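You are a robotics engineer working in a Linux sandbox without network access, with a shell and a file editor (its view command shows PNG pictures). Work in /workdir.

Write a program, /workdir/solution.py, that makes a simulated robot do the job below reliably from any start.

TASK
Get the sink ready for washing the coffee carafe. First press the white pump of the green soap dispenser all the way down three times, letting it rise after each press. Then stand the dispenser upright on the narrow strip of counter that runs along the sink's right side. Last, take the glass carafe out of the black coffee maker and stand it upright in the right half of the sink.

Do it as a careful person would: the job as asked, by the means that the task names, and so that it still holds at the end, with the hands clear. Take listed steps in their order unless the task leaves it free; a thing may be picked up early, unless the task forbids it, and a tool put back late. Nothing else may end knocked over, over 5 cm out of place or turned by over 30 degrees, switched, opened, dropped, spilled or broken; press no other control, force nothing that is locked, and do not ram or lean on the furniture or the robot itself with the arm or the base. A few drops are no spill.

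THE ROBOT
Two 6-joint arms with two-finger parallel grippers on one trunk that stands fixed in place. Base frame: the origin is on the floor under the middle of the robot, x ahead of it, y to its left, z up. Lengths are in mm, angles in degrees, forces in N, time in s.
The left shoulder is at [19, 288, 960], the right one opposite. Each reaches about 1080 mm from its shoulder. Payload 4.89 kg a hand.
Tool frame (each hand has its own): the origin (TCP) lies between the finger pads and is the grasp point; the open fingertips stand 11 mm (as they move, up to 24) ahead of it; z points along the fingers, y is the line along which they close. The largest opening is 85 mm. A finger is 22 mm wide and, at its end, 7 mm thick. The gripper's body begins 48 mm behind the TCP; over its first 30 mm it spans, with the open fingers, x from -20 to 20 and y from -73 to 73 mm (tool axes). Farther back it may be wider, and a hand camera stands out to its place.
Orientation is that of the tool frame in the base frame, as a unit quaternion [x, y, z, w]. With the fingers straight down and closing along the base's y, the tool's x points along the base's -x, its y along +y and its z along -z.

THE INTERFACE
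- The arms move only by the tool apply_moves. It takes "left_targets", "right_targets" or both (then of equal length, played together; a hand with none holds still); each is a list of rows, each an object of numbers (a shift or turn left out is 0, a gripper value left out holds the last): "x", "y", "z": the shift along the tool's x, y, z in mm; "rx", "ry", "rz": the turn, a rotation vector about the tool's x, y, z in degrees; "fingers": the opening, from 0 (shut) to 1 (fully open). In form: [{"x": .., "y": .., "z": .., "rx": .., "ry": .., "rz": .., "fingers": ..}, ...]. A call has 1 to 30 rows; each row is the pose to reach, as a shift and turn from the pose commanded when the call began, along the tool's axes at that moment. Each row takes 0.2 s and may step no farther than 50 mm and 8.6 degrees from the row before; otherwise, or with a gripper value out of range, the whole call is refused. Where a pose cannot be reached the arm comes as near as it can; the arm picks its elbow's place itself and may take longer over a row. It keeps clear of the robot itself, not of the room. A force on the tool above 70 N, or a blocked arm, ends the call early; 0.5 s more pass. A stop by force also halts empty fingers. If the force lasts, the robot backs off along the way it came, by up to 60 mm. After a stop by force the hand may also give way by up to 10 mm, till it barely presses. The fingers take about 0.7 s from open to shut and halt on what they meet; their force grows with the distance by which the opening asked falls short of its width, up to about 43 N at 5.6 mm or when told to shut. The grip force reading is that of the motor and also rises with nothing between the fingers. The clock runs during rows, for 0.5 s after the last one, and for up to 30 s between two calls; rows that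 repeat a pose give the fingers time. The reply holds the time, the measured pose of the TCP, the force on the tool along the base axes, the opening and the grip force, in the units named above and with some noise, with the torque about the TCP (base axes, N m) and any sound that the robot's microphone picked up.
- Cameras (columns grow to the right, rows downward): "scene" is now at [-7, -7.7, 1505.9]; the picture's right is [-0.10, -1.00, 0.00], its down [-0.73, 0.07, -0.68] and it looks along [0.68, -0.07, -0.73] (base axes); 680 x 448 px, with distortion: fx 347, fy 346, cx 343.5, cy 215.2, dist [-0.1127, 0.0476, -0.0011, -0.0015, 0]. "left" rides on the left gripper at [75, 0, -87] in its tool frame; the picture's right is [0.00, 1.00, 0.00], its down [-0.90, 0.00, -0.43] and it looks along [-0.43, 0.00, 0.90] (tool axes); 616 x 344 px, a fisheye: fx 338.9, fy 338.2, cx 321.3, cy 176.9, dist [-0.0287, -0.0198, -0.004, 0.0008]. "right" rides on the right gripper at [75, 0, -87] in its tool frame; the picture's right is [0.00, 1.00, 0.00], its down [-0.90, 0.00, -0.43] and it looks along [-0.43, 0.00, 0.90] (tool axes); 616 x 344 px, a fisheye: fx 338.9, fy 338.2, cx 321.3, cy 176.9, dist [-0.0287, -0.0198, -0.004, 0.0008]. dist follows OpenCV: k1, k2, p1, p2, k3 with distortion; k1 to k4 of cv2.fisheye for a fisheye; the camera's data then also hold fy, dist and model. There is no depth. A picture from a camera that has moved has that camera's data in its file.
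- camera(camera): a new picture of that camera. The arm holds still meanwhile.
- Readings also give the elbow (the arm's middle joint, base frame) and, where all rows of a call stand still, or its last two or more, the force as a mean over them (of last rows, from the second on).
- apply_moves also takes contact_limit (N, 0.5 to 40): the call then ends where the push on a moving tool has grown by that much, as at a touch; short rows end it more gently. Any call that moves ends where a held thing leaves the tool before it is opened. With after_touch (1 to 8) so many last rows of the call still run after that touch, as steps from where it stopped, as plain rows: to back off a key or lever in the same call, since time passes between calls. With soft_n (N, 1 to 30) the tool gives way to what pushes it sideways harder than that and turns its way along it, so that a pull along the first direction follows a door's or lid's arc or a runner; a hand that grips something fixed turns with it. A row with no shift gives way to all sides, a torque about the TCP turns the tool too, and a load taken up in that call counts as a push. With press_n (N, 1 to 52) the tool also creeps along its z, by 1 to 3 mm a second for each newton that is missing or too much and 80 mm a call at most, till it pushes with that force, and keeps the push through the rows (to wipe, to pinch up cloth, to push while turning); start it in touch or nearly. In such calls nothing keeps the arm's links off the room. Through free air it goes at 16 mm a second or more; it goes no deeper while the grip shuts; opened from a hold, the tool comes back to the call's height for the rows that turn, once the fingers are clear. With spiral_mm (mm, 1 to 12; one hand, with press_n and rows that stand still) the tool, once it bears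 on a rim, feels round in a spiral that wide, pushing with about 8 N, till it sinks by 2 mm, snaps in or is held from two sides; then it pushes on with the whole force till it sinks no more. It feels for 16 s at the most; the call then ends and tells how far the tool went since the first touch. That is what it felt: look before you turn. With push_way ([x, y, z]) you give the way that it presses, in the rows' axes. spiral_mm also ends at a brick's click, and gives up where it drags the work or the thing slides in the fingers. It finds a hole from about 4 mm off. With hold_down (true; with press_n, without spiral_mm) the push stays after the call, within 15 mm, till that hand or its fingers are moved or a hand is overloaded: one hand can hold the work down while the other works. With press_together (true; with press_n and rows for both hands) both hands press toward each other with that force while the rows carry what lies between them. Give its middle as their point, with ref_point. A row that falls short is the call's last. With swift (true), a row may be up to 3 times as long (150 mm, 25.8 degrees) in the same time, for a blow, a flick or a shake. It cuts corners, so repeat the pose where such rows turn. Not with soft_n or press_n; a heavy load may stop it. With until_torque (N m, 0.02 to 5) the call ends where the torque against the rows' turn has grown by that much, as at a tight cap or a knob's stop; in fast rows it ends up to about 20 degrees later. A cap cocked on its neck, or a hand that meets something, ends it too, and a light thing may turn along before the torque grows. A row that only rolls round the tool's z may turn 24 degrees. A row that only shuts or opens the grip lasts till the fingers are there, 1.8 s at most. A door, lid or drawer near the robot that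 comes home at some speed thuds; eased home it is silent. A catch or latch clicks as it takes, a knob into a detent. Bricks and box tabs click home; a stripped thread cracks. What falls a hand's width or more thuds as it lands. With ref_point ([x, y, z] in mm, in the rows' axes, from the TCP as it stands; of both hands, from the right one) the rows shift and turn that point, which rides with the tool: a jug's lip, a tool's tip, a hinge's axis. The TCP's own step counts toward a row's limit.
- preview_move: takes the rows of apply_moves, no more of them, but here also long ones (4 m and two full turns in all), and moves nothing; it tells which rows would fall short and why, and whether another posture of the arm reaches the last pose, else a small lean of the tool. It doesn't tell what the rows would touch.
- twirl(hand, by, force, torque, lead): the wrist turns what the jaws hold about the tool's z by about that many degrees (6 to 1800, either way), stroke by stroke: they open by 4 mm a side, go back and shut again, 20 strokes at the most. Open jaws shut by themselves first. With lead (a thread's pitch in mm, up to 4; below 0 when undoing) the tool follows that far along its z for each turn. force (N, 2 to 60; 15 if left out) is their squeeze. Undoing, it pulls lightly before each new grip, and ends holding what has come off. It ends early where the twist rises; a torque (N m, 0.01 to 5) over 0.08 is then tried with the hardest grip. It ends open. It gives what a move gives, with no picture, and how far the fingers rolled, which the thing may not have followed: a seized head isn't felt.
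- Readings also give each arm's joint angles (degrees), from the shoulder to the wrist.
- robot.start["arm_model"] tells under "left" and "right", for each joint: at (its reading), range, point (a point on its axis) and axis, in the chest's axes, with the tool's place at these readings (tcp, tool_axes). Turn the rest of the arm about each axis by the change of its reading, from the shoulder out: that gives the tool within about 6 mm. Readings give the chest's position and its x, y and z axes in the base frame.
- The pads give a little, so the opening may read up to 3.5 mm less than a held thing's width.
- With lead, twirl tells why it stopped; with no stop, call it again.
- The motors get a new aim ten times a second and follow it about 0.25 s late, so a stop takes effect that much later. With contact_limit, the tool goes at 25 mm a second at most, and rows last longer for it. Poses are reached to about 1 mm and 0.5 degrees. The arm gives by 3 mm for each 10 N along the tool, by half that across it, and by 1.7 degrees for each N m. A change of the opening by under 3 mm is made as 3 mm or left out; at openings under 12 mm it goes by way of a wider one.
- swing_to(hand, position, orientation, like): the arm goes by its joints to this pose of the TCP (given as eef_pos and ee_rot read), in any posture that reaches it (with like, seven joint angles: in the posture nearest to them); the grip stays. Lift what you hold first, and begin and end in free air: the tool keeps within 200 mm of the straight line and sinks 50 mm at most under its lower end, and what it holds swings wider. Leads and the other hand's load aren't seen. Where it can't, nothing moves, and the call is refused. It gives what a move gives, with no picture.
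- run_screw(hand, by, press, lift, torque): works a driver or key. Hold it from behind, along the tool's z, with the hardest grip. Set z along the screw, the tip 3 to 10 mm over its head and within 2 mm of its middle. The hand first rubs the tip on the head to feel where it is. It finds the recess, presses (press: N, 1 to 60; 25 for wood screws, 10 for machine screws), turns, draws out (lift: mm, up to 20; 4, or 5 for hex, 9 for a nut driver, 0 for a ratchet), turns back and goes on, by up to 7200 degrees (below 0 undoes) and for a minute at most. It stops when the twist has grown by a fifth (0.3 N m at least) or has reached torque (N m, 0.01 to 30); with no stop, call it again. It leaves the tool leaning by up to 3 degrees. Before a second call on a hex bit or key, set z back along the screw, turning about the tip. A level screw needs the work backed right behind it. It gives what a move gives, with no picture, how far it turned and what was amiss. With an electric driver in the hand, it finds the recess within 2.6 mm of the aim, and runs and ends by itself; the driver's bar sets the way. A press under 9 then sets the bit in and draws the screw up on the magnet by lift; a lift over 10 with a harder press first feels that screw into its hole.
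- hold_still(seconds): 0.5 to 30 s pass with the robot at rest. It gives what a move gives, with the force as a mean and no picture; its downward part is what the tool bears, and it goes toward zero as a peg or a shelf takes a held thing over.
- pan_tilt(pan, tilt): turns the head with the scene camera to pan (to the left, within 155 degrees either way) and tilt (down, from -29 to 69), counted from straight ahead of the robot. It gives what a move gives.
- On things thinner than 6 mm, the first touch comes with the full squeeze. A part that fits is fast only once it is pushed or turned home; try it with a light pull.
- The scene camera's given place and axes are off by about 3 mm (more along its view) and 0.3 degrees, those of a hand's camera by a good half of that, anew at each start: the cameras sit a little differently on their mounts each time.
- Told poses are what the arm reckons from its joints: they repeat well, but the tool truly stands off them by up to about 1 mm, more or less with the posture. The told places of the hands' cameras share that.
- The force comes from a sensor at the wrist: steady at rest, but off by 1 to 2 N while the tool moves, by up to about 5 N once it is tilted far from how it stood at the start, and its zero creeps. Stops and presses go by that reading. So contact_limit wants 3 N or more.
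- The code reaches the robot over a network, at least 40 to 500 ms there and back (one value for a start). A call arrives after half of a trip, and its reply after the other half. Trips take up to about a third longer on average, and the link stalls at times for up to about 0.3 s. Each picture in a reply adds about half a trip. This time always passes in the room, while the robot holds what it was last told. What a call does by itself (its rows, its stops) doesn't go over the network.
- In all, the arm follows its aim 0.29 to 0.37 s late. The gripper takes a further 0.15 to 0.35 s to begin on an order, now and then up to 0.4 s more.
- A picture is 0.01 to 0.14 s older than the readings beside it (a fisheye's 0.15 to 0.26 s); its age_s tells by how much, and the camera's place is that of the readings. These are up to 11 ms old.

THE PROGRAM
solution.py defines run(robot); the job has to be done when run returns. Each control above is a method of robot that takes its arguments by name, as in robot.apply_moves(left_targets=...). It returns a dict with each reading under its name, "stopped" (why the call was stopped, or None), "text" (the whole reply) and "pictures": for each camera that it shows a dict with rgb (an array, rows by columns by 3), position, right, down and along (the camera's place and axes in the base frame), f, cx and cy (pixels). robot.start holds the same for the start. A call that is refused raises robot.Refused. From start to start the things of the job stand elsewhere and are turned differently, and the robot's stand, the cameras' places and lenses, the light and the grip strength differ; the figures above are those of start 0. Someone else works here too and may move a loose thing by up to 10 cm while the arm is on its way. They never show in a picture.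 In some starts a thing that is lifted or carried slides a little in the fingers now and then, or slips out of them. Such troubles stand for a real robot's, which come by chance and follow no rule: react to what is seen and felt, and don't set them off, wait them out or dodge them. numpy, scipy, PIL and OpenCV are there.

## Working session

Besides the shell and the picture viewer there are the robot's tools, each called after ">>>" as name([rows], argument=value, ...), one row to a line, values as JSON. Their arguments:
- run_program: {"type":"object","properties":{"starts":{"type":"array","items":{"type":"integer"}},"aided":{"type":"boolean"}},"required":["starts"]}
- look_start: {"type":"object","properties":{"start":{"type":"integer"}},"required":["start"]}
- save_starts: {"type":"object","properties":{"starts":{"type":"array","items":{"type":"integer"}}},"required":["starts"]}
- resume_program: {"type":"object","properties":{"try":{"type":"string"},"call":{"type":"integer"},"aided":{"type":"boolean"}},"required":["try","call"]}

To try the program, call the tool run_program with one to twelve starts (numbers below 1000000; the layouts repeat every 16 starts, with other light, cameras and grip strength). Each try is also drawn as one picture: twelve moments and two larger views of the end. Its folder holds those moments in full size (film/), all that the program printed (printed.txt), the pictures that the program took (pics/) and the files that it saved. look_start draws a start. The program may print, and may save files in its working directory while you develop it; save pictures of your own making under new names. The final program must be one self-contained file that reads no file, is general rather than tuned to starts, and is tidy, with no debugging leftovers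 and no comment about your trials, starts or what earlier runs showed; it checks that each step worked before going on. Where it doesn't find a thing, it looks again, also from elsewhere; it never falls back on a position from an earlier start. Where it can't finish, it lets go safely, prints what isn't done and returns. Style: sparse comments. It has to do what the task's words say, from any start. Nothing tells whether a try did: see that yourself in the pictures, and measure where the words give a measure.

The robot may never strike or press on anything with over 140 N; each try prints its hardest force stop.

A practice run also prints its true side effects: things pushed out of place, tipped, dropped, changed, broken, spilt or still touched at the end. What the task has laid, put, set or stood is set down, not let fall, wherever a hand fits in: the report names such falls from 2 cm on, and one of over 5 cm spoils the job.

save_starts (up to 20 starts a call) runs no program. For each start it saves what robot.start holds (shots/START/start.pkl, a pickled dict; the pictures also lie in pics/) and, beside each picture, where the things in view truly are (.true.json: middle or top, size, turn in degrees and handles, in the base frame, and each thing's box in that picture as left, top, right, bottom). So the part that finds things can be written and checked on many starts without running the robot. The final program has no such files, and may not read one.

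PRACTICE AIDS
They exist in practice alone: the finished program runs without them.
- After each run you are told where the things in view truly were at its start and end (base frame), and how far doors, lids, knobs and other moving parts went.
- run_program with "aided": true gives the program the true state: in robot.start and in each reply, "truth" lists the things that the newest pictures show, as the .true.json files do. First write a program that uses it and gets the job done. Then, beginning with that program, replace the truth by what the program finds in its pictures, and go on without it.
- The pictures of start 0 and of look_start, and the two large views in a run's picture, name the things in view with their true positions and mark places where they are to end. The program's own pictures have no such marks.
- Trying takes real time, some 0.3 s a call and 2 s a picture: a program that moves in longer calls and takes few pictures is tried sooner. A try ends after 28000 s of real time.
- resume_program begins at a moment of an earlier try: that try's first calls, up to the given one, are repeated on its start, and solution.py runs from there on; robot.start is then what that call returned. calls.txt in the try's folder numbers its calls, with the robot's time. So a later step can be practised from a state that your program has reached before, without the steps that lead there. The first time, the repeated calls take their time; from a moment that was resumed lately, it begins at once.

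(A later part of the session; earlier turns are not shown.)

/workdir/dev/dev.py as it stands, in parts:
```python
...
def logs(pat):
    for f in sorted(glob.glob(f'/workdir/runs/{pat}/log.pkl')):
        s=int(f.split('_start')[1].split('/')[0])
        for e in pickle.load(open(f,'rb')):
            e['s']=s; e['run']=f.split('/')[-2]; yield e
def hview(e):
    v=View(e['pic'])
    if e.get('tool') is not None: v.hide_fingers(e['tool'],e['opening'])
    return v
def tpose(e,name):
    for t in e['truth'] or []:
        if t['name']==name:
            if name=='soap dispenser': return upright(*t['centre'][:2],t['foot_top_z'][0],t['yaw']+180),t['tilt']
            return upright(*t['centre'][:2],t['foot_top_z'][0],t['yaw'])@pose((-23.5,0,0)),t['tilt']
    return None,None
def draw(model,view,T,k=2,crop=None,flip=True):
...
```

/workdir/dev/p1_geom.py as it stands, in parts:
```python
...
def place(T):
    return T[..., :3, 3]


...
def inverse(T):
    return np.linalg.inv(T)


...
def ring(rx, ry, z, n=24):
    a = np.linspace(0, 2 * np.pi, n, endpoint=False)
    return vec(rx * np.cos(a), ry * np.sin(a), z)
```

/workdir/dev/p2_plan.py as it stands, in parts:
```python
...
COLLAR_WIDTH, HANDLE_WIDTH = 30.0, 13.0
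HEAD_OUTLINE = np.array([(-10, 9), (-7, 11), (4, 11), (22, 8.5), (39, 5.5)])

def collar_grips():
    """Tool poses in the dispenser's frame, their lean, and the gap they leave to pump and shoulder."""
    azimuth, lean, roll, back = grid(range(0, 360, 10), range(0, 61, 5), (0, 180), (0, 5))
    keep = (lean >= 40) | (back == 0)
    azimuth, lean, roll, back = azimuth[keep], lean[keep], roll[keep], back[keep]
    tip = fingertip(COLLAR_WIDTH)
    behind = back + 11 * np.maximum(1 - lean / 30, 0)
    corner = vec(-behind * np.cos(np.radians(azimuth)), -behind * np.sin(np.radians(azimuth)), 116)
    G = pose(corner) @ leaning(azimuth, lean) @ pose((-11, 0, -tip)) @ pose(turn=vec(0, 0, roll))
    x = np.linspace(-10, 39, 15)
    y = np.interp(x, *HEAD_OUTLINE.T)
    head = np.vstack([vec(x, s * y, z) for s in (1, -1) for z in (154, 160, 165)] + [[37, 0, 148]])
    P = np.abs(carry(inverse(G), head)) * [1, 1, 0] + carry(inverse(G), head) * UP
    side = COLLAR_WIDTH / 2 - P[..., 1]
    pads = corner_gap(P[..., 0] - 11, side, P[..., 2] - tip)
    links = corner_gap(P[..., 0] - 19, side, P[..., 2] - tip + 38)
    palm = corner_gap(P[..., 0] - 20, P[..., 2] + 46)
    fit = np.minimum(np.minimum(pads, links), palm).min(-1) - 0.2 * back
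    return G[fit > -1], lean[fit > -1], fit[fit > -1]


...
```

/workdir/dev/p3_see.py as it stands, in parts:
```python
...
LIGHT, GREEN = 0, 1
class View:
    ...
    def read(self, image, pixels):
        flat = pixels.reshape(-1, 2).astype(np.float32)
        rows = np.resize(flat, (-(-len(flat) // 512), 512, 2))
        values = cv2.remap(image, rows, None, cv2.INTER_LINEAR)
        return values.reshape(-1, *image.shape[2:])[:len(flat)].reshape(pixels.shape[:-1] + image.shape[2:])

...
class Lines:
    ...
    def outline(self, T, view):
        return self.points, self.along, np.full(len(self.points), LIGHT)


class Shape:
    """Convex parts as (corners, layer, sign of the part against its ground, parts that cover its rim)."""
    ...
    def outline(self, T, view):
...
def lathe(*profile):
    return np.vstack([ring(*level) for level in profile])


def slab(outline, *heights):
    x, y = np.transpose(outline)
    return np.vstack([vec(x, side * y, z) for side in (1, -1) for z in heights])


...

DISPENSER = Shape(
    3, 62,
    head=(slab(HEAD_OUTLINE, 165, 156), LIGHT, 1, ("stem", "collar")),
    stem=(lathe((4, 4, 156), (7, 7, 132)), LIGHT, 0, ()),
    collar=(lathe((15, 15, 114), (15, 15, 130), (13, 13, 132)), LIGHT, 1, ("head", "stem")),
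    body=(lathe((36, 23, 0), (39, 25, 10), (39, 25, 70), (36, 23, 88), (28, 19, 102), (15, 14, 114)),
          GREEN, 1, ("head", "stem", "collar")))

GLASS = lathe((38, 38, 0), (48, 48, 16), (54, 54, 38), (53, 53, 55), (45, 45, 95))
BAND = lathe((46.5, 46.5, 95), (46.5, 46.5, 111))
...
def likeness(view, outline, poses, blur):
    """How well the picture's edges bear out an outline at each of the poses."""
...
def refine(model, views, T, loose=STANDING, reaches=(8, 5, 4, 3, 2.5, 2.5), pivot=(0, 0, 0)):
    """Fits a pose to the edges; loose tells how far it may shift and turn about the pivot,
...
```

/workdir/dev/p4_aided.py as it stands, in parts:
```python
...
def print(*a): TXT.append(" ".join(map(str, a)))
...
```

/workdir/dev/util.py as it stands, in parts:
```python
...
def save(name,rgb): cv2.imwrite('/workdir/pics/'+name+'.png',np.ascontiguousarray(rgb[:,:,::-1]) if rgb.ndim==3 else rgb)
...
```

```bash
cd /workdir/dev; cat p4_aided.py; cat dev.py; cat util.py base.py; cat sheet.py
```

```text
class Trouble(Exception):
    pass

ROW = ("x", "y", "z", "rx", "ry", "rz")

class Job:
    def __init__(self, robot):
        self.robot, self.now, self.room = robot, robot.start, Room()
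        self.known = {}; self.holding = None
        self.note(robot.start)

    def note(self, r):
        for t in r.get("truth", []): self.known[t["name"]] = t

    def tool(self, hand):
        turn = Rotation.from_quat(self.now[hand + "_ee_rot"]).as_rotvec(degrees=True)
        return pose(self.now[hand + "_eef_pos"], turn)

    def opening(self, hand):
        return self.now[hand + "_opening"]

    def force(self, hand):
        return np.array(self.now.get(hand + "_mean force", self.now[hand + "_force"]))

    def send(self, hand, poses, opening=None, **options):
        D = inverse(self.tool(hand)) @ np.array(poses)
        rows = [dict(zip(ROW, map(float, row))) for row in np.column_stack([place(D), turn_of(D)])]
        if opening is not None:
            for row in rows:
                row["fingers"] = float(np.clip(opening / 85, 0, 1))
        self.now = self.robot.apply_moves(**{hand + "_targets": rows}, **options)
        self.note(self.now)
        if self.now["stopped"]: print("   stop", self.now["stopped"][:100])
        extra = [l for l in self.now["text"].split("\n") if not l.startswith(("left", "right", "t:", "chest", "head", "stopped"))]
        if extra: print("   text", extra)
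        if self.holding:
            t = self.known[self.holding]
            print("      held", self.now["t"], len(rows), "rel", carry(inverse(self.tool(hand)), [t["centre"]])[0], "tilt", t["tilt"], "z", t["foot_top_z"][0], "open", self.opening(hand), "F", self.force(hand))
        return not self.now["stopped"]

    def follow(self, hand, corners, step=40.0, opening=None, rest=0, **options):
        corners = np.array([self.tool(hand), *corners])
        distance, angle = apart(corners[:-1], corners[1:])
        marks = np.r_[0, np.cumsum(np.maximum(distance, angle * 6) + 1e-6)]
        done, stride, poses = 0.0, 0.0, []
        while done < marks[-1]:
            stride = min(stride + 8, step, max(np.sqrt(16 * (marks[-1] - done)) - 4, 2))
            done = min(done + stride, marks[-1])
            leg = min(np.searchsorted(marks, done), len(marks) - 1) - 1
            poses.append(between(corners[leg], corners[leg + 1], [(done - marks[leg]) / (marks[leg + 1] - marks[leg])])[0])
        poses += poses[-1:] * rest
        for part in np.array_split(np.array(poses), -(-len(poses) // 30)):
            if not self.send(hand, part, opening, **options):
                return False
        return True

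    def travel(self, hand, goal, load=None, ignore=(), step=40.0, drop=None):
        other = "left" if hand == "right" else "right"
        self.room.things[other] = arm_balls(other, self.tool(other), self.opening(other))
        corners = self.room.route(hand, self.tool(hand), goal, self.opening(hand), load, ignore, drop)
        if corners is None:
            raise Trouble("no way")
        self.follow(hand, corners, step)
        d, a = apart(self.tool(hand), goal)
        if d > 4 or a > 2: print("   short", d, a)

    def grip(self, hand, opening):
        self.send(hand, [self.tool(hand)] * 3, opening)

    def snap(self, hand):
        r = self.robot.camera(camera=hand)
        self.note(r)
        LOG.append(dict(n=len(LOG), hand=hand, pic=r["pictures"][hand], truth=r.get("truth"), tool=self.tool(hand), opening=self.opening(hand), tag=self.tag))
        return r["pictures"][hand]

    def view(self, hand, target, pitch, distance, azimuths=range(-90, 91, 15)):
        az, pi, far = grid(azimuths, pitch + np.array([0, 10, 20, 30, -10]), distance * np.array([1, 1.2, 1.45]))
        T = backed(pose(target) @ leaning(az, pi), far) @ inverse(HAND_CAMERA)
        score = self.room.merit(hand, [T], 85, enough=50) - 0.4 * np.abs(pi - pitch) - 0.1 * (far - distance)
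        d, a = apart(self.tool(hand), T)
        score -= 0.01 * d + 0.05 * a
        self.travel(hand, T[score.argmax()])
        return self.snap(hand)

    def dispenser(self):
        t = self.known["soap dispenser"]
        print("   dispenser", t["centre"], t["yaw"], t["tilt"], self.known["soap dispenser pump"]["now"])
        T = upright(*t["centre"][:2], t["foot_top_z"][0], t["yaw"] + 180)
        self.room.put("dispenser", T, DISPENSER_BALLS)
        return T

    def carafe(self):
        t = self.known["coffee carafe"]
        print("   carafe", t["centre"], t["yaw"], t["tilt"], t["handles"])
        return upright(*t["centre"][:2], t["foot_top_z"][0], t["yaw"]) @ pose((-23.5, 0, 0))

    def status(self, hand, what):
        print(what, "t", self.now["t"], "F", self.force(hand), "M", self.now[hand + "_wrist_torque"], "open", self.opening(hand), self.now[hand + "_finger_force"])

    def run(self):
        room = self.room
        t = self.known["sink counter"]
        K = room.kitchen = upright(*t["top"][:2], 0, t["yaw"] + 90)
        room.machine = K @ upright(219, -280, 910, 118)
        self.tag = "start"
        x, y, z = grid((150, 220, 300, 380), (-300, -400, -500), (1150, 1250))
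        T = pose(vec(x, y, z)) @ leaning(0, 0)
        m = room.merit("right", [T], 85, enough=100) - 0.05 * norm(place(T) - [300, -450, 1200])
        self.travel("right", T[m.argmax()])
        hand = "left"
        self.tag = "survey"
        self.view(hand, carry(K, [[50, 260, 820]])[0], 20, 420)
        self.robot.camera(camera="scene")
        P, lean = pump_touches()
        for attempt in range(3):
            D = self.dispenser()
            top = pose(carry(D, [[1.5, 0, PUMP_TOP]])[0]) @ P
            m = room.merit(hand, [raised(top, -16), raised(top, 12), backed(raised(top, 12), 50)], 0, ignore=["dispenser"])
            d, a = apart(self.tool(hand), top)
            k = (m - 0.25 * lean - 0.05 * a).argmax()
            print("press lean", lean[k], "merit", m[k])
            top = top[k]
            self.travel(hand, backed(raised(top, 12), 50))
            self.grip(hand, 0)
            self.tag = "prepress"; self.snap(hand)
            if apart(D, self.dispenser())[0] < 3: break
        self.follow(hand, [raised(top, 12)], 15, rest=2)
        for i in range(3):
            self.tag = "hover"; self.snap(hand); self.dispenser()
            f0 = self.force(hand)
            self.follow(hand, [raised(top, -17)], 6, rest=2)
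            for j in range(5):
                if i == 0 or j > 2: print("  press", np.round(place(self.tool(hand)) - place(top), 1), np.round(self.force(hand) - f0, 1), self.known["soap dispenser pump"]["now"])
                if self.force(hand)[2] - f0[2] > 20: break
                self.follow(hand, [raised(self.tool(hand), -2)], rest=2)
            self.follow(hand, [raised(top, 12)], 8, rest=2)
        self.follow(hand, [backed(raised(top, 12), 50)], 20)
        self.grip(hand, 64)
        self.tag = "postpress"; self.snap(hand)
        G, lean, fit = collar_grips()
        for attempt in range(3):
            D = self.dispenser()
            m = room.merit(hand, [D @ G, backed(D @ G, 70), raised(D @ G, 25)], 64, ignore=["dispenser"])
            d, a = apart(self.tool(hand), D @ G)
            k = (m - 0.15 * lean + 4 * np.minimum(fit, 3.5) - 0.03 * a).argmax()
            print("grasp lean", lean[k], "merit", m[k], "fit", fit[k])
            g = G[k]
            self.travel(hand, backed(D @ g, 70))
            self.tag = "pregrasp"; self.snap(hand)
            if apart(D, self.dispenser())[0] < 3: break
        self.follow(hand, [D @ g], 15, rest=2)
        self.tag = "around"; self.snap(hand); self.dispenser()
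        self.holding = "soap dispenser"
        self.grip(hand, 0)
        self.tag = "held"; self.snap(hand); self.dispenser()
        self.follow(hand, [raised(self.tool(hand), 25)], 10, rest=2)
        self.status(hand, "lifted"); self.snap(hand); self.dispenser()
        x, yaw = grid((80, 100), range(0, 360, 10))
        S = K @ upright(x, -3, COUNTER, yaw)
        load = np.column_stack([carry(inverse(g), DISPENSER_BALLS[:, :3]), DISPENSER_BALLS[:, 3]])
        m = room.merit(hand, [S @ g, backed(S @ g, 70), raised(S @ g, 25)], 64, ignore=["dispenser"], enough=40)
        k = (m - 0.05 * apart(S, D)[1] + 0.02 * x).argmax()
        print("place merit", m[k])
        self.travel(hand, raised(S[k] @ g, 25), load, ["dispenser"], 25)
        self.send(hand, [self.tool(hand)] * 3)
        self.status(hand, "carried"); self.snap(hand); self.dispenser()
        self.follow(hand, [raised(S[k] @ g, -8)], 2.5, contact_limit=4)
        self.status(hand, "down"); print("   dz", place(self.tool(hand)) - place(S[k] @ g))
        self.grip(hand, 64)
        self.follow(hand, [backed(self.tool(hand), 70)], 15)
        self.holding = None; self.tag = "placed"; self.snap(hand); self.dispenser()

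        C = K @ upright(220.5, -279, HOT_PLATE, 183)
        self.tag = "cview"
        self.view(hand, carry(C, [[40, 0, 60]])[0], 60, 320, yaw_of(C) + 180 + np.array([-30, -15, 0, 15]))
        H, lean = handle_grips()
        x, y, yaw = grid((0, 30, 60, 90, 120), (200, 225, 250), range(0, 360, 10))
        S = K @ upright(x, y, SINK_FLOOR, yaw)
        for attempt in range(3):
            C = self.carafe()
            m = room.merit(hand, [C @ H, backed(C @ H, 60)], 45)
            ms = np.array([room.merit(hand, [S @ g, backed(S @ g, 50), raised(S @ g, 90), raised(S @ g, 180)], 45) for g in H])
            ms = ms - 0.03 * np.hypot(x - 60, 2 * (y - 224)) - 0.02 * apart(S, C)[1]
            k = (np.minimum(m, ms.max(1)) - 0.2 * lean).argmax()
            g, j = H[k], ms[k].argmax()
            print("carafe lean", lean[k], k % 2, "merit", m[k], ms[k, j], x[j], y[j], yaw[j])
            self.travel(hand, backed(C @ g, 60))
            self.grip(hand, 45)
            self.tag = "cpre"; self.snap(hand)
            if apart(C, self.carafe())[0] < 3: break
        self.follow(hand, [C @ g], 15, rest=2)
        self.tag = "caround"; self.snap(hand); self.carafe()
        self.holding = "coffee carafe"
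        self.grip(hand, 0)
        self.tag = "cheld"; self.snap(hand); self.carafe()
        self.follow(hand, [raised(C @ g, 7)], 3, rest=2)
        self.status(hand, "lifted"); self.snap(hand); self.carafe()
        self.follow(hand, [C @ pose((135, 0, 7)) @ g], 12, rest=2, contact_limit=8)
        self.status(hand, "out"); self.snap(hand); self.carafe()
        load = np.column_stack([carry(inverse(g), CARAFE_BALLS[:, :3]), CARAFE_BALLS[:, 3]])
        self.travel(hand, raised(S[j] @ g, 185), load, step=25)
        self.send(hand, [self.tool(hand)] * 3)
        self.status(hand, "over"); self.snap(hand); self.carafe()
        self.follow(hand, [raised(S[j] @ g, 20)], 25, rest=2)
        self.status(hand, "low"); self.snap(hand); self.carafe()
        self.follow(hand, [raised(S[j] @ g, -10)], 2.5, contact_limit=4)
        self.status(hand, "down"); print("   dz", place(self.tool(hand)) - place(S[j] @ g))
        self.grip(hand, 45)
        self.follow(hand, [backed(self.tool(hand), 50)], 15)
        self.holding = None; self.tag = "cplaced"; self.snap(hand)
        room.put("carafe", self.carafe(), CARAFE_BALLS)
        self.view(hand, carry(S[j], [[0, 0, 60]])[0], 30, 380)
        self.carafe()


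LOG = []
import builtins
TXT = []
def print(*a): TXT.append(" ".join(map(str, a)))
def run(robot):
    import pickle
    np.set_printoptions(precision=1, suppress=True)
    try:
        Job(robot).run()
    except Trouble as e:
        print("TROUBLE", e)
    finally:
        open("log.txt", "w").write("\n".join(TXT) + "\n")
        pickle.dump(LOG, open("log.pkl", "wb"))
import json,pickle,glob,time,os,sys
exec(''.join(open('/workdir/dev/'+f).read() for f in ('p1_geom.py','p2_plan.py','p3_see.py')))
from util import truth,start,save,loadpic
from util import grid as sheet
np.set_printoptions(precision=1,suppress=True,linewidth=200)
def ktrue(s):
    t=truth(s%16)['sink counter']; return upright(*t['top'][:2],0,t['yaw']+90)
def logs(pat):
    for f in sorted(glob.glob(f'/workdir/runs/{pat}/log.pkl')):
        s=int(f.split('_start')[1].split('/')[0])
        for e in pickle.load(open(f,'rb')):
            e['s']=s; e['run']=f.split('/')[-2]; yield e
def hview(e):
    v=View(e['pic'])
    if e.get('tool') is not None: v.hide_fingers(e['tool'],e['opening'])
    return v
def tpose(e,name):
    for t in e['truth'] or []:
        if t['name']==name:
            if name=='soap dispenser': return upright(*t['centre'][:2],t['foot_top_z'][0],t['yaw']+180),t['tilt']
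            return upright(*t['centre'][:2],t['foot_top_z'][0],t['yaw'])@pose((-23.5,0,0)),t['tilt']
    return None,None
def draw(model,view,T,k=2,crop=None,flip=True):
    im=cv2.resize((255*(view.picture['rgb']/255.)**0.7).astype(np.uint8),None,fx=k,fy=k,interpolation=cv2.INTER_CUBIC)
    h=cv2.resize(view.hidden,None,fx=k,fy=k,interpolation=0)>0; im[h,2]=im[h,2]//2+100
    P,n,off,st=matches(view,model.outline(T,view),T,2.5)
    uv=view.project(carry(T,P))
    for p,o,s in zip(uv,off,st):
        cv2.circle(im,tuple(int(round(x)) for x in (p+.5)*k-.5),1,(0,255,255) if s>.5 and abs(o)<1.5 else (255,0,0),-1)
    if crop and len(uv):
        c=((uv.min(0)+uv.max(0))/2*k).astype(int); x=np.clip(c[0]-crop[0]//2,0,im.shape[1]-crop[0]); y=np.clip(c[1]-crop[1]//2,0,im.shape[0]-crop[1])
        im=im[y:y+crop[1],x:x+crop[0]]
    return (im[::-1,::-1] if flip and view.picture['model']=='fisheye' else im).copy()
def tool_of(st,h): return pose(st[h+'_eef_pos'],Rotation.from_quat(st[h+'_ee_rot']).as_rotvec(degrees=True))
def startviews(s):
    st=start(s); vs={k:View(p) for k,p in st['pictures'].items()}
    for h in SIDE:
        vs['scene'].hide_balls(arm_balls(h,tool_of(st,h),85)); vs[h].hide_fingers(tool_of(st,h),85)
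    return vs
from base import *
import json, pickle, glob, os
def truth(s):
    T={}
    for c in ['scene','left','right']:
        for t in json.load(open(f'/workdir/shots/{s}/pics/000_{c}.true.json'))['things']:
            T.setdefault(t['name'],t)
    return T
def kframe(s):
    t=truth(s%16)['sink counter']
    return np.array([t['top'][0],t['top'][1],0.0]), t['yaw']+90
def k2b(s,P):
    o,a=kframe(s); return o+np.asarray(P,float)@turn(UP,a).T
def b2k(s,P):
    o,a=kframe(s); return (np.asarray(P,float)-o)@turn(UP,a)
def start(s): return pickle.load(open(f'/workdir/shots/{s}/start.pkl','rb'))
def loadpic(path):
    path=path.replace('.png','')
    p=json.load(open(path+'.json'))
    p['rgb']=cv2.imread(path+'.png')[:,:,::-1].copy()
    for k in ['position','right','down','along','dist']: p[k]=np.array(p[k],float)
    return p
def tok(s,p):
    o,a=kframe(s); R=turn(UP,a); q=dict(p)
    q['position']=(p['position']-o)@R
    for k in ['right','down','along']: q[k]=p[k]@R
    return q
def save(name,rgb): cv2.imwrite('/workdir/pics/'+name+'.png',np.ascontiguousarray(rgb[:,:,::-1]) if rgb.ndim==3 else rgb)
def grid(ims,n):
    h=max(i.shape[0] for i in ims); w=max(i.shape[1] for i in ims)
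    ims=[np.pad(i,((0,h-i.shape[0]),(0,w-i.shape[1]),(0,0))) for i in ims]
    while len(ims)%n: ims.append(np.zeros_like(ims[0]))
    return np.vstack([np.hstack(ims[i:i+n]) for i in range(0,len(ims),n)])
def plane(p,o,ax,ay,xr,yr,sc,g=10):
    xs=np.arange(xr[0],xr[1],1/sc); ys=np.arange(yr[1],yr[0],-1/sc)
    X,Y=np.meshgrid(xs,ys)
    uv=project(p,np.asarray(o)+X[...,None]*ax+Y[...,None]*ay).astype(np.float32)
    im=cv2.remap(p['rgb'],uv[...,0],uv[...,1],cv2.INTER_CUBIC)
    im=(255*(im/255.)**0.65).astype(np.uint8)
    if g:
      for x in range(int(np.ceil(xr[0]/g))*g,int(xr[1]),g):
        for y in range(int(np.ceil(yr[0]/g))*g,int(yr[1]),g):
            c=(int((x-xr[0])*sc),int((yr[1]-y)*sc))
            big=x%(5*g)==0 and y%(5*g)==0
            cv2.circle(im,c,2 if big else 0,(255,0,0) if big else (0,255,255),-1)
            if big and (x==0): cv2.putText(im,str(y),(2,c[1]),0,0.4,(255,255,0))
            if big and y-5*g<yr[0]: cv2.putText(im,str(x),(c[0],im.shape[0]-3),0,0.4,(255,255,0))
    return im
def tri(obs):
    A=np.zeros((3,3));b=np.zeros(3)
    for p,uv in obs:
        d=rays(p,uv)[0];M=np.eye(3)-np.outer(d,d);A+=M;b+=M@p['position']
    X=np.linalg.solve(A,b)
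    return X,[float(np.linalg.norm(project(p,X)-uv).round(1)) for p,uv in obs]
import numpy as np
import cv2
from scipy.spatial.transform import Rotation as Rot, Slerp

UP = np.array([0.0, 0.0, 1.0])
CAM_AT = np.array([75.0, 0.0, -87.0])
CAM_ALONG = np.array([-0.4289, 0.0, 0.9034])

def unit(v):
    v = np.asarray(v, float)
    return v / np.linalg.norm(v)

def heading(deg):
    return np.array([np.cos(np.radians(deg)), np.sin(np.radians(deg)), 0.0])

def turn(axis, deg):
    return Rot.from_rotvec(unit(axis) * np.radians(deg)).as_matrix()

def tool_axes(azimuth, lean, roll=0.0):
    """Fingers leaning from straight down toward the azimuth; at roll 0 the camera trails."""
    h = heading(azimuth)
    c, s = np.cos(np.radians(lean)), np.sin(np.radians(lean))
    z = s * h - c * UP
    x = -c * h - s * UP
    return np.column_stack([x, np.cross(z, x), z]) @ turn(UP, roll)

SIDE = {"left": 1.0, "right": -1.0}
LIM = np.array([[-170, 170], [-95, 112], [2, 164], [-66, 273], [-170, 170], [-175, 175]], float)

def ik(hand, p, R, flip=1):
    s = SIDE[hand]
    M = np.array([1, s, 1.0])
    w = (p - 242.0 * R[:, 2]) * M - [60, 420, 960]
    z = R[:, 2] * M
    x = R[:, 0] * M
    d = np.hypot(w[0], w[1])
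    if d < 140:
        return None
    az = np.arctan2(w[1], w[0]) + np.arcsin(134 / d)
    er = np.array([np.cos(az), np.sin(az), 0])
    et = np.array([-er[1], er[0], 0])
    a = np.cross(z, et)
    n = np.linalg.norm(a)
    if n < 1e-3:
        return None
    a = a / n * flip
    q6 = np.arctan2(n * flip, -z @ et)
    pitch = np.arctan2(-a[2], a @ er)
    w1 = w - 100 * a
    r, h = w1 @ er, w1[2]
    c = (r * r + h * h - 425.0 ** 2 - 392.0 ** 2) / (2 * 425 * 392)
    if abs(c) > 1:
        return None
    q4 = np.arccos(c)
    q2 = np.arctan2(r, h) - np.arctan2(392 * np.sin(q4), 425 + 392 * c)
    q5 = (np.degrees(q2 + q4 - pitch) + 76) % 360 - 76
    q7 = np.arctan2(np.cross(-a, x) @ -z, -a @ x)
    return np.array([-np.degrees(az), np.degrees(q2), np.degrees(q4), q5, np.degrees(q6), np.degrees(q7)])

def project(pic, P):
    d = np.asarray(P, float) - np.asarray(pic["position"])
    X, Y, Z = d @ np.asarray(pic["right"]), d @ np.asarray(pic["down"]), d @ np.asarray(pic["along"])
    k = pic["dist"]
    if pic["model"] == "fisheye":
        r = np.hypot(X, Y) + 1e-9
        t = np.arctan2(r, Z)
        t2 = t * t
        g = t * (1 + t2 * (k[0] + t2 * (k[1] + t2 * (k[2] + t2 * k[3])))) / r
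        x, y = X * g, Y * g
        ok = t < 1.25
    else:
        ok = Z > 1
        Z = np.where(ok, Z, 1)
        a, b = X / Z, Y / Z
        r2 = a * a + b * b
        g = 1 + r2 * (k[0] + r2 * (k[1] + r2 * k[4]))
        x = a * g + 2 * k[2] * a * b + k[3] * (r2 + 2 * a * a)
        y = b * g + k[2] * (r2 + 2 * b * b) + 2 * k[3] * a * b
        ok = ok & (r2 < 2.6)
    uv = np.stack([pic["f"] * x + pic["cx"], pic["fy"] * y + pic["cy"]], -1)
    return np.where(ok[..., None], uv, -1e4)

def rays(pic, uv):
    uv = np.asarray(uv, float).reshape(-1, 1, 2)
    K = np.array([[pic["f"], 0, pic["cx"]], [0, pic["fy"], pic["cy"]], [0, 0, 1]])
    D = np.asarray(pic["dist"], float)
    if pic["model"] == "fisheye":
        n = cv2.fisheye.undistortPoints(uv, K, D)[:, 0]
    else:
        n = cv2.undistortPointsIter(uv, K, D, None, None, (cv2.TERM_CRITERIA_COUNT, 20, 0))[:, 0]
    d = n[:, :1] * np.asarray(pic["right"]) + n[:, 1:] * np.asarray(pic["down"]) + np.asarray(pic["along"])
    return d / np.linalg.norm(d, axis=1, keepdims=True)

def on_level(pic, uv, z):
    d = rays(pic, uv)
    o = np.asarray(pic["position"])
    return o + d * ((z - o[2]) / d[:, 2])[:, None]
import sys,pickle,glob
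from util import *
def log(run): return pickle.load(open(glob.glob(f'/workdir/runs/{run:03d}_*/log.pkl')[0],'rb'))
if __name__=='__main__':
    L=log(int(sys.argv[1])); idx=eval(sys.argv[2]) if len(sys.argv)>2 else range(len(L))
    ims=[]
    for i in idx:
        e=L[i]; im=(255*(e['pic']['rgb'][::-1,::-1]/255.)**0.75).astype(np.uint8)[:,98:498].copy()
        cv2.putText(im,f"{i} {e['tag']}",(5,335),0,0.6,(255,255,0),2); ims.append(im)
    save('o',grid(ims,4))
```

```bash
cd /workdir/dev; cat > t1.py <<'EOF'
from dev import *
L=list(logs('00[56]_*'))
import collections
print(collections.Counter((e['run']) for e in L))
ims=[]
for e in L:
    if e['tag'] in('prepress','pregrasp','placed','survey') and e['s'] in (0,3,5):
        T,tilt=tpose(e,'soap dispenser')
        if T is None: continue
        v=hview(e)
        ims.append(draw(DISPENSER,v,T,2,(380,440)))
print(len(ims))
save('o',sheet(ims[:12],4))
EOF
python t1.py; nproc; free -g
```

```text
Counter({'005_start2': 22, '006_start0': 22, '006_start1': 22, '006_start11': 22, '006_start14': 22, '006_start3': 22, '006_start5': 22, '006_start7': 22})
12
2
               total        used        free      shared  buff/cache   available
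Mem:               3           0           3           0           0           3
Swap:              0           0           0
```

View /workdir/pics/o.png

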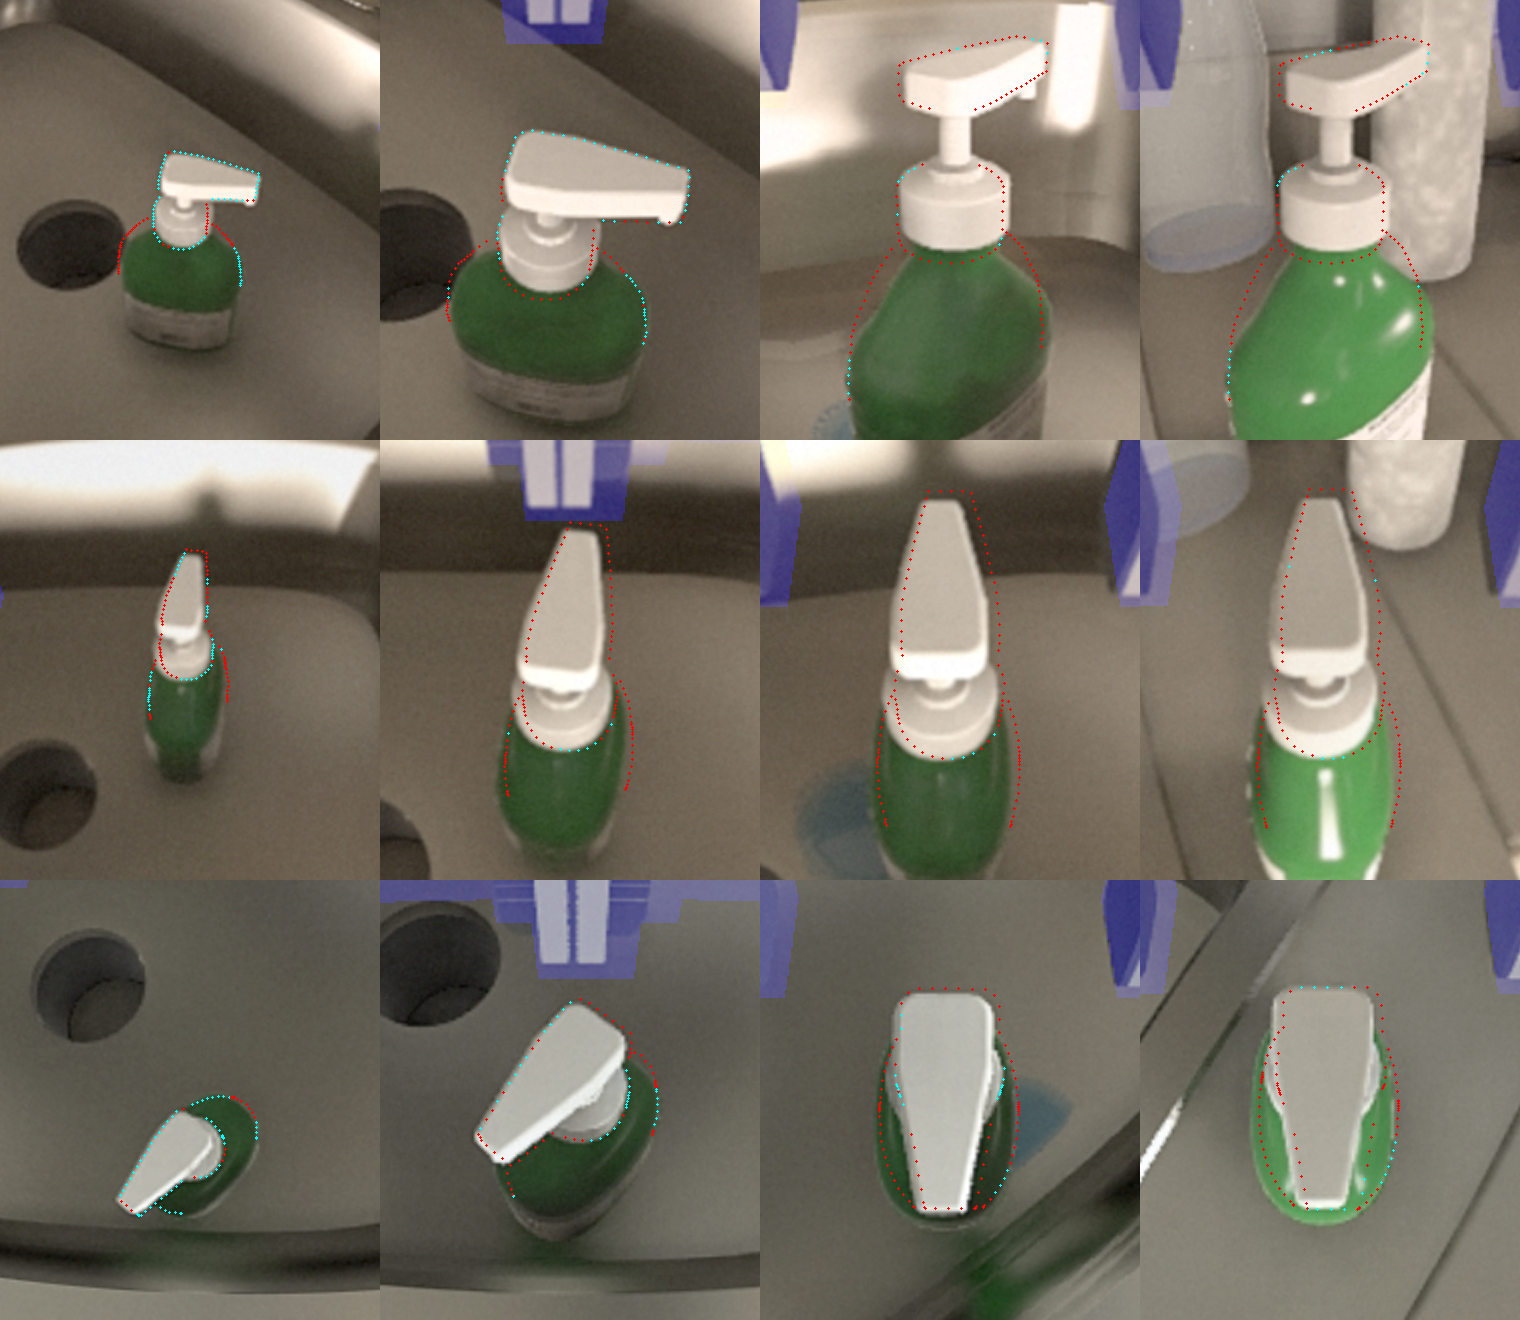

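```bash
cd /workdir/dev; cat > cal.py <<'EOF'
from dev import *
def calibrate(make,p,data,steps,rounds=4,blur=1.0,loose=(2,2,2,0,0,1),fixed=()):
    p=dict(p)
    for r in range(rounds):
        m=make(p)
        fits=[refine(m,[v],T,loose) for v,T in data]
        print('round',r,'quality',np.mean([f[1] for f in fits]).round(3),'mean shift',np.mean([place(inverse(T)@f[0]) for (v,T),f in zip(data,fits)],0),flush=True)
        def score(p):
            m=make(p); return np.mean([likeness(v,m.outline(f[0],v),f[0][None],blur)[0] for (v,T),f in zip(data,fits)])
        best=score(p)
        for k in p:
            if k in fixed: continue
            for sgn in (1,-1):
                moved=False
                for i in range(4):
                    q=dict(p); q[k]+=sgn*steps[min(r,len(steps)-1)]
                    s=score(q)
                    if s>best+2e-4: best,p,moved=s,q,True
                    else: break
                if moved: break
        print(round(best,4),p,flush=True)
    return p
EOF
cat > t2.py <<'EOF'
from cal import *
data=[]
for e in logs('00[56]_*'):
    if e['tag'] in('prepress','pregrasp','placed','survey','postpress'):
        T,tilt=tpose(e,'soap dispenser')
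        if T is not None and tilt<1: data.append((hview(e),T))
print(len(data))
def make(p):
    H=np.array([(p['hb'],p['hbw']),(p['hb']+2.5,p['hw']),(4,p['hw']),(22,p['hm']),(p['hf'],p['hfw'])])
    return Shape(3,62,
    head=(slab(H,p['top'],p['under']),LIGHT,1,("stem","collar")),
    stem=(lathe((4,4,156),(7,7,132)),LIGHT,0,()),
    collar=(lathe((p['cr'],p['cr'],p['cb']),(p['cr'],p['cr'],p['ct']),(p['cr']-3,p['cr']-3,p['ct']+2)),LIGHT,1,("head","stem")),
    body=(lathe((36,23,0),(p['a0'],p['b0'],10),(p['a0'],p['b0'],65),(p['a1'],p['b1'],80),(p['a2'],p['b2'],92),(p['a3'],p['b3'],104),(p['n'],p['n'],116)),GREEN,1,("head","stem","collar")))
p=dict(hb=-10,hbw=9,hw=11,hm=8.5,hf=39,hfw=5.5,top=165,under=155,cr=15,cb=116,ct=130,a0=38,b0=23,a1=36,b1=22,a2=30,b2=19,a3=21,b3=16,n=12)
t=time.time()
p=calibrate(make,p,data,[1,1,.5,.5],fixed=('top',))
print(time.time()-t)
m=make(p)
save('o',sheet([draw(m,v,refine(m,[v],T,(2,2,2,0,0,1))[0],2,(380,440)) for v,T in data[:12]],4))
EOF
python t2.py
```

```text
40
round 0 quality 0.638 mean shift [ 0.3  0.2 -0.1]
0.7871 {'hb': -10, 'hbw': 9, 'hw': 11, 'hm': 7.5, 'hf': 39, 'hfw': 5.5, 'top': 165, 'under': 155, 'cr': 16, 'cb': 117, 'ct': 130, 'a0': 40, 'b0': 25, 'a1': 38, 'b1': 23, 'a2': 29, 'b2': 19, 'a3': 19, 'b3': 15, 'n': 9}
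round 1 quality 0.796 mean shift [ 0.7  0.3 -0.7]
0.8169 {'hb': -10, 'hbw': 8, 'hw': 11, 'hm': 7.5, 'hf': 38, 'hfw': 5.5, 'top': 165, 'under': 155, 'cr': 16, 'cb': 117, 'ct': 130, 'a0': 40, 'b0': 25, 'a1': 38, 'b1': 23, 'a2': 28, 'b2': 19, 'a3': 16, 'b3': 15, 'n': 7}
round 2 quality 0.817 mean shift [ 0.8  0.2 -0.5]
0.8252 {'hb': -10, 'hbw': 8, 'hw': 11, 'hm': 7.5, 'hf': 38, 'hfw': 5.0, 'top': 165, 'under': 154.5, 'cr': 16, 'cb': 117, 'ct': 130.5, 'a0': 40, 'b0': 25, 'a1': 38, 'b1': 23.5, 'a2': 27.5, 'b2': 19, 'a3': 15.5, 'b3': 14.0, 'n': 7}
round 3 quality 0.842 mean shift [ 0.9  0.2 -0.5]
0.8301 {'hb': -10, 'hbw': 8, 'hw': 11, 'hm': 7.5, 'hf': 38, 'hfw': 5.0, 'top': 165, 'under': 154.5, 'cr': 16, 'cb': 117, 'ct': 130.5, 'a0': 40, 'b0': 25, 'a1': 37.5, 'b1': 23.5, 'a2': 27.0, 'b2': 18.5, 'a3': 15.0, 'b3': 14.0, 'n': 6.0}
12.313389301300049
```

View /workdir/pics/o.png

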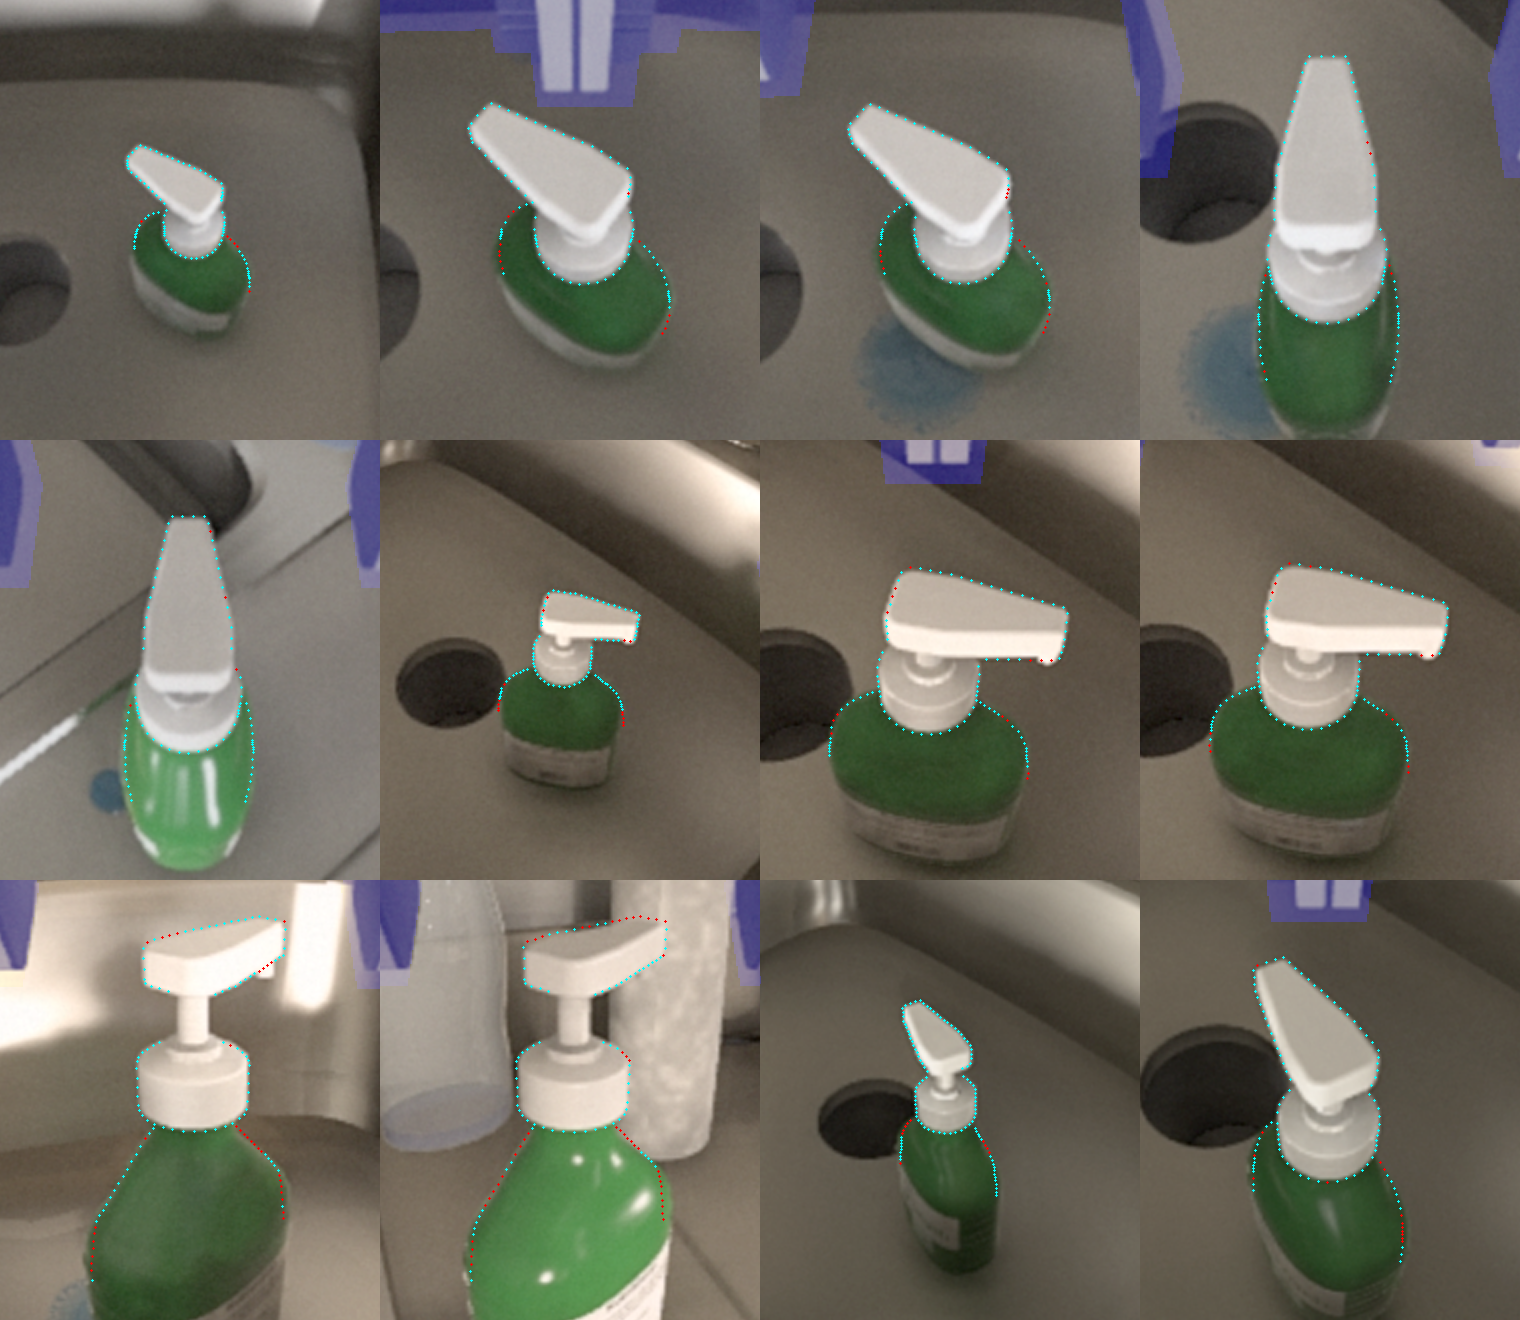

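```bash
cd /workdir/dev; python - <<'EOF'
import re
s=open('p3_see.py').read()
a=s.index('DISPENSER = Shape('); b=s.index('GLASS = ')
s=s[:a]+'''DISPENSER = Shape(
    3, 62,
    head=(slab(HEAD_OUTLINE, 165, 154.5), LIGHT, 1, ("stem", "collar")),
    stem=(lathe((4, 4, 156), (7, 7, 132)), LIGHT, 0, ()),
    collar=(lathe((16, 16, 117), (16, 16, 130.5), (13, 13, 132.5)), LIGHT, 1, ("head", "stem")),
    body=(lathe((36, 23, 0), (40, 25, 10), (40, 25, 65), (38, 24, 80), (28, 19, 92), (10, 10, 112)),
          GREEN, 1, ("head", "stem", "collar")))

'''+s[b:]
open('p3_see.py','w').write(s)
s=open('p2_plan.py').read()
s=s.replace("[(-10, 9), (-7, 11), (4, 11), (22, 8.5), (39, 5.5)]","[(-10, 8), (-7.5, 11), (4, 11), (22, 7.5), (38, 5)]").replace("np.linspace(-10, 39, 15)","np.linspace(-10, 38, 15)")
open('p2_plan.py','w').write(s)
EOF
cat > t3.py <<'EOF'
from cal import *
data=[]
for e in logs('00[56]_*'):
    if e['tag'] in('cview','cpre','cplaced'):
        T,tilt=tpose(e,'coffee carafe')
        if T is not None and tilt<1: data.append((hview(e),T))
print(len(data))
def make(p):
    GLASS = lathe((p['g0'],p['g0'],p['z0']), (p['g1'],p['g1'], 16), (p['g2'],p['g2'], 38), (p['g3'],p['g3'], 55), (p['g4'],p['g4'], 95))
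    BAND = lathe((p['br'],p['br'],p['bb']), (p['br'],p['br'],p['bt']))
    return Shape(4,
    bar=(lathe((p['rx'],p['ry'],p['hb']), (p['rx'],p['ry'], 92)) + [p['hx'], 0, 0], LIGHT, -1, ("bridge",)),
    bridge=(np.vstack([ring(p['ry'],p['rz'], 0, 12)[:, [2, 0, 1]] + [x, 0, z] for x, z in ((46, p['z1']), (82, p['z2']), (p['hx'], 92))]),
            LIGHT, -1, ("bar", "band")),
    band=(BAND, LIGHT, -1, ("bar", "bridge")),
    glass=(GLASS, LIGHT, 1, ("bar", "bridge", "band")))
p=dict(g0=38,z0=0,g1=48,g2=54,g3=53,g4=45,br=46.5,bb=95,bt=111,rx=6.5,ry=6.5,rz=6.5,hb=29,hx=92,z1=104,z2=100)
t=time.time()
p=calibrate(make,p,data,[1,1,.5,.5])
print(time.time()-t)
m=make(p)
save('o',sheet([draw(m,v,refine(m,[v],T,(2,2,2,0,0,1))[0],2,(500,480)) for v,T in data[:12]],4))
EOF
python t3.py
```

```text
32
round 0 quality 0.549 mean shift [ 3.3  0.2 -1.4]
0.7594 {'g0': 42, 'z0': 0, 'g1': 52, 'g2': 57, 'g3': 53, 'g4': 45, 'br': 47.5, 'bb': 95, 'bt': 112, 'rx': 2.5, 'ry': 6.5, 'rz': 5.5, 'hb': 32, 'hx': 91, 'z1': 107, 'z2': 104}
round 1 quality 0.785 mean shift [ 3.3  0.1 -1.3]
0.7941 {'g0': 43, 'z0': 1, 'g1': 52, 'g2': 58, 'g3': 53, 'g4': 44, 'br': 47.5, 'bb': 95, 'bt': 112, 'rx': 2.5, 'ry': 6.5, 'rz': 4.5, 'hb': 32, 'hx': 91, 'z1': 108, 'z2': 104}
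round 2 quality 0.806 mean shift [ 3.1 -0.  -1.5]
0.7988 {'g0': 43.5, 'z0': 1.5, 'g1': 52.5, 'g2': 58, 'g3': 53, 'g4': 44, 'br': 47.5, 'bb': 95, 'bt': 112.5, 'rx': 2.5, 'ry': 6.5, 'rz': 4.5, 'hb': 32, 'hx': 91, 'z1': 108, 'z2': 104}
round 3 quality 0.802 mean shift [ 2.8 -0.  -1.8]
0.7996 {'g0': 44.0, 'z0': 1.5, 'g1': 52.5, 'g2': 58, 'g3': 53, 'g4': 43.5, 'br': 47.5, 'bb': 95, 'bt': 112.5, 'rx': 2.5, 'ry': 6.5, 'rz': 4.5, 'hb': 32, 'hx': 91, 'z1': 108, 'z2': 104}
10.147669076919556
```

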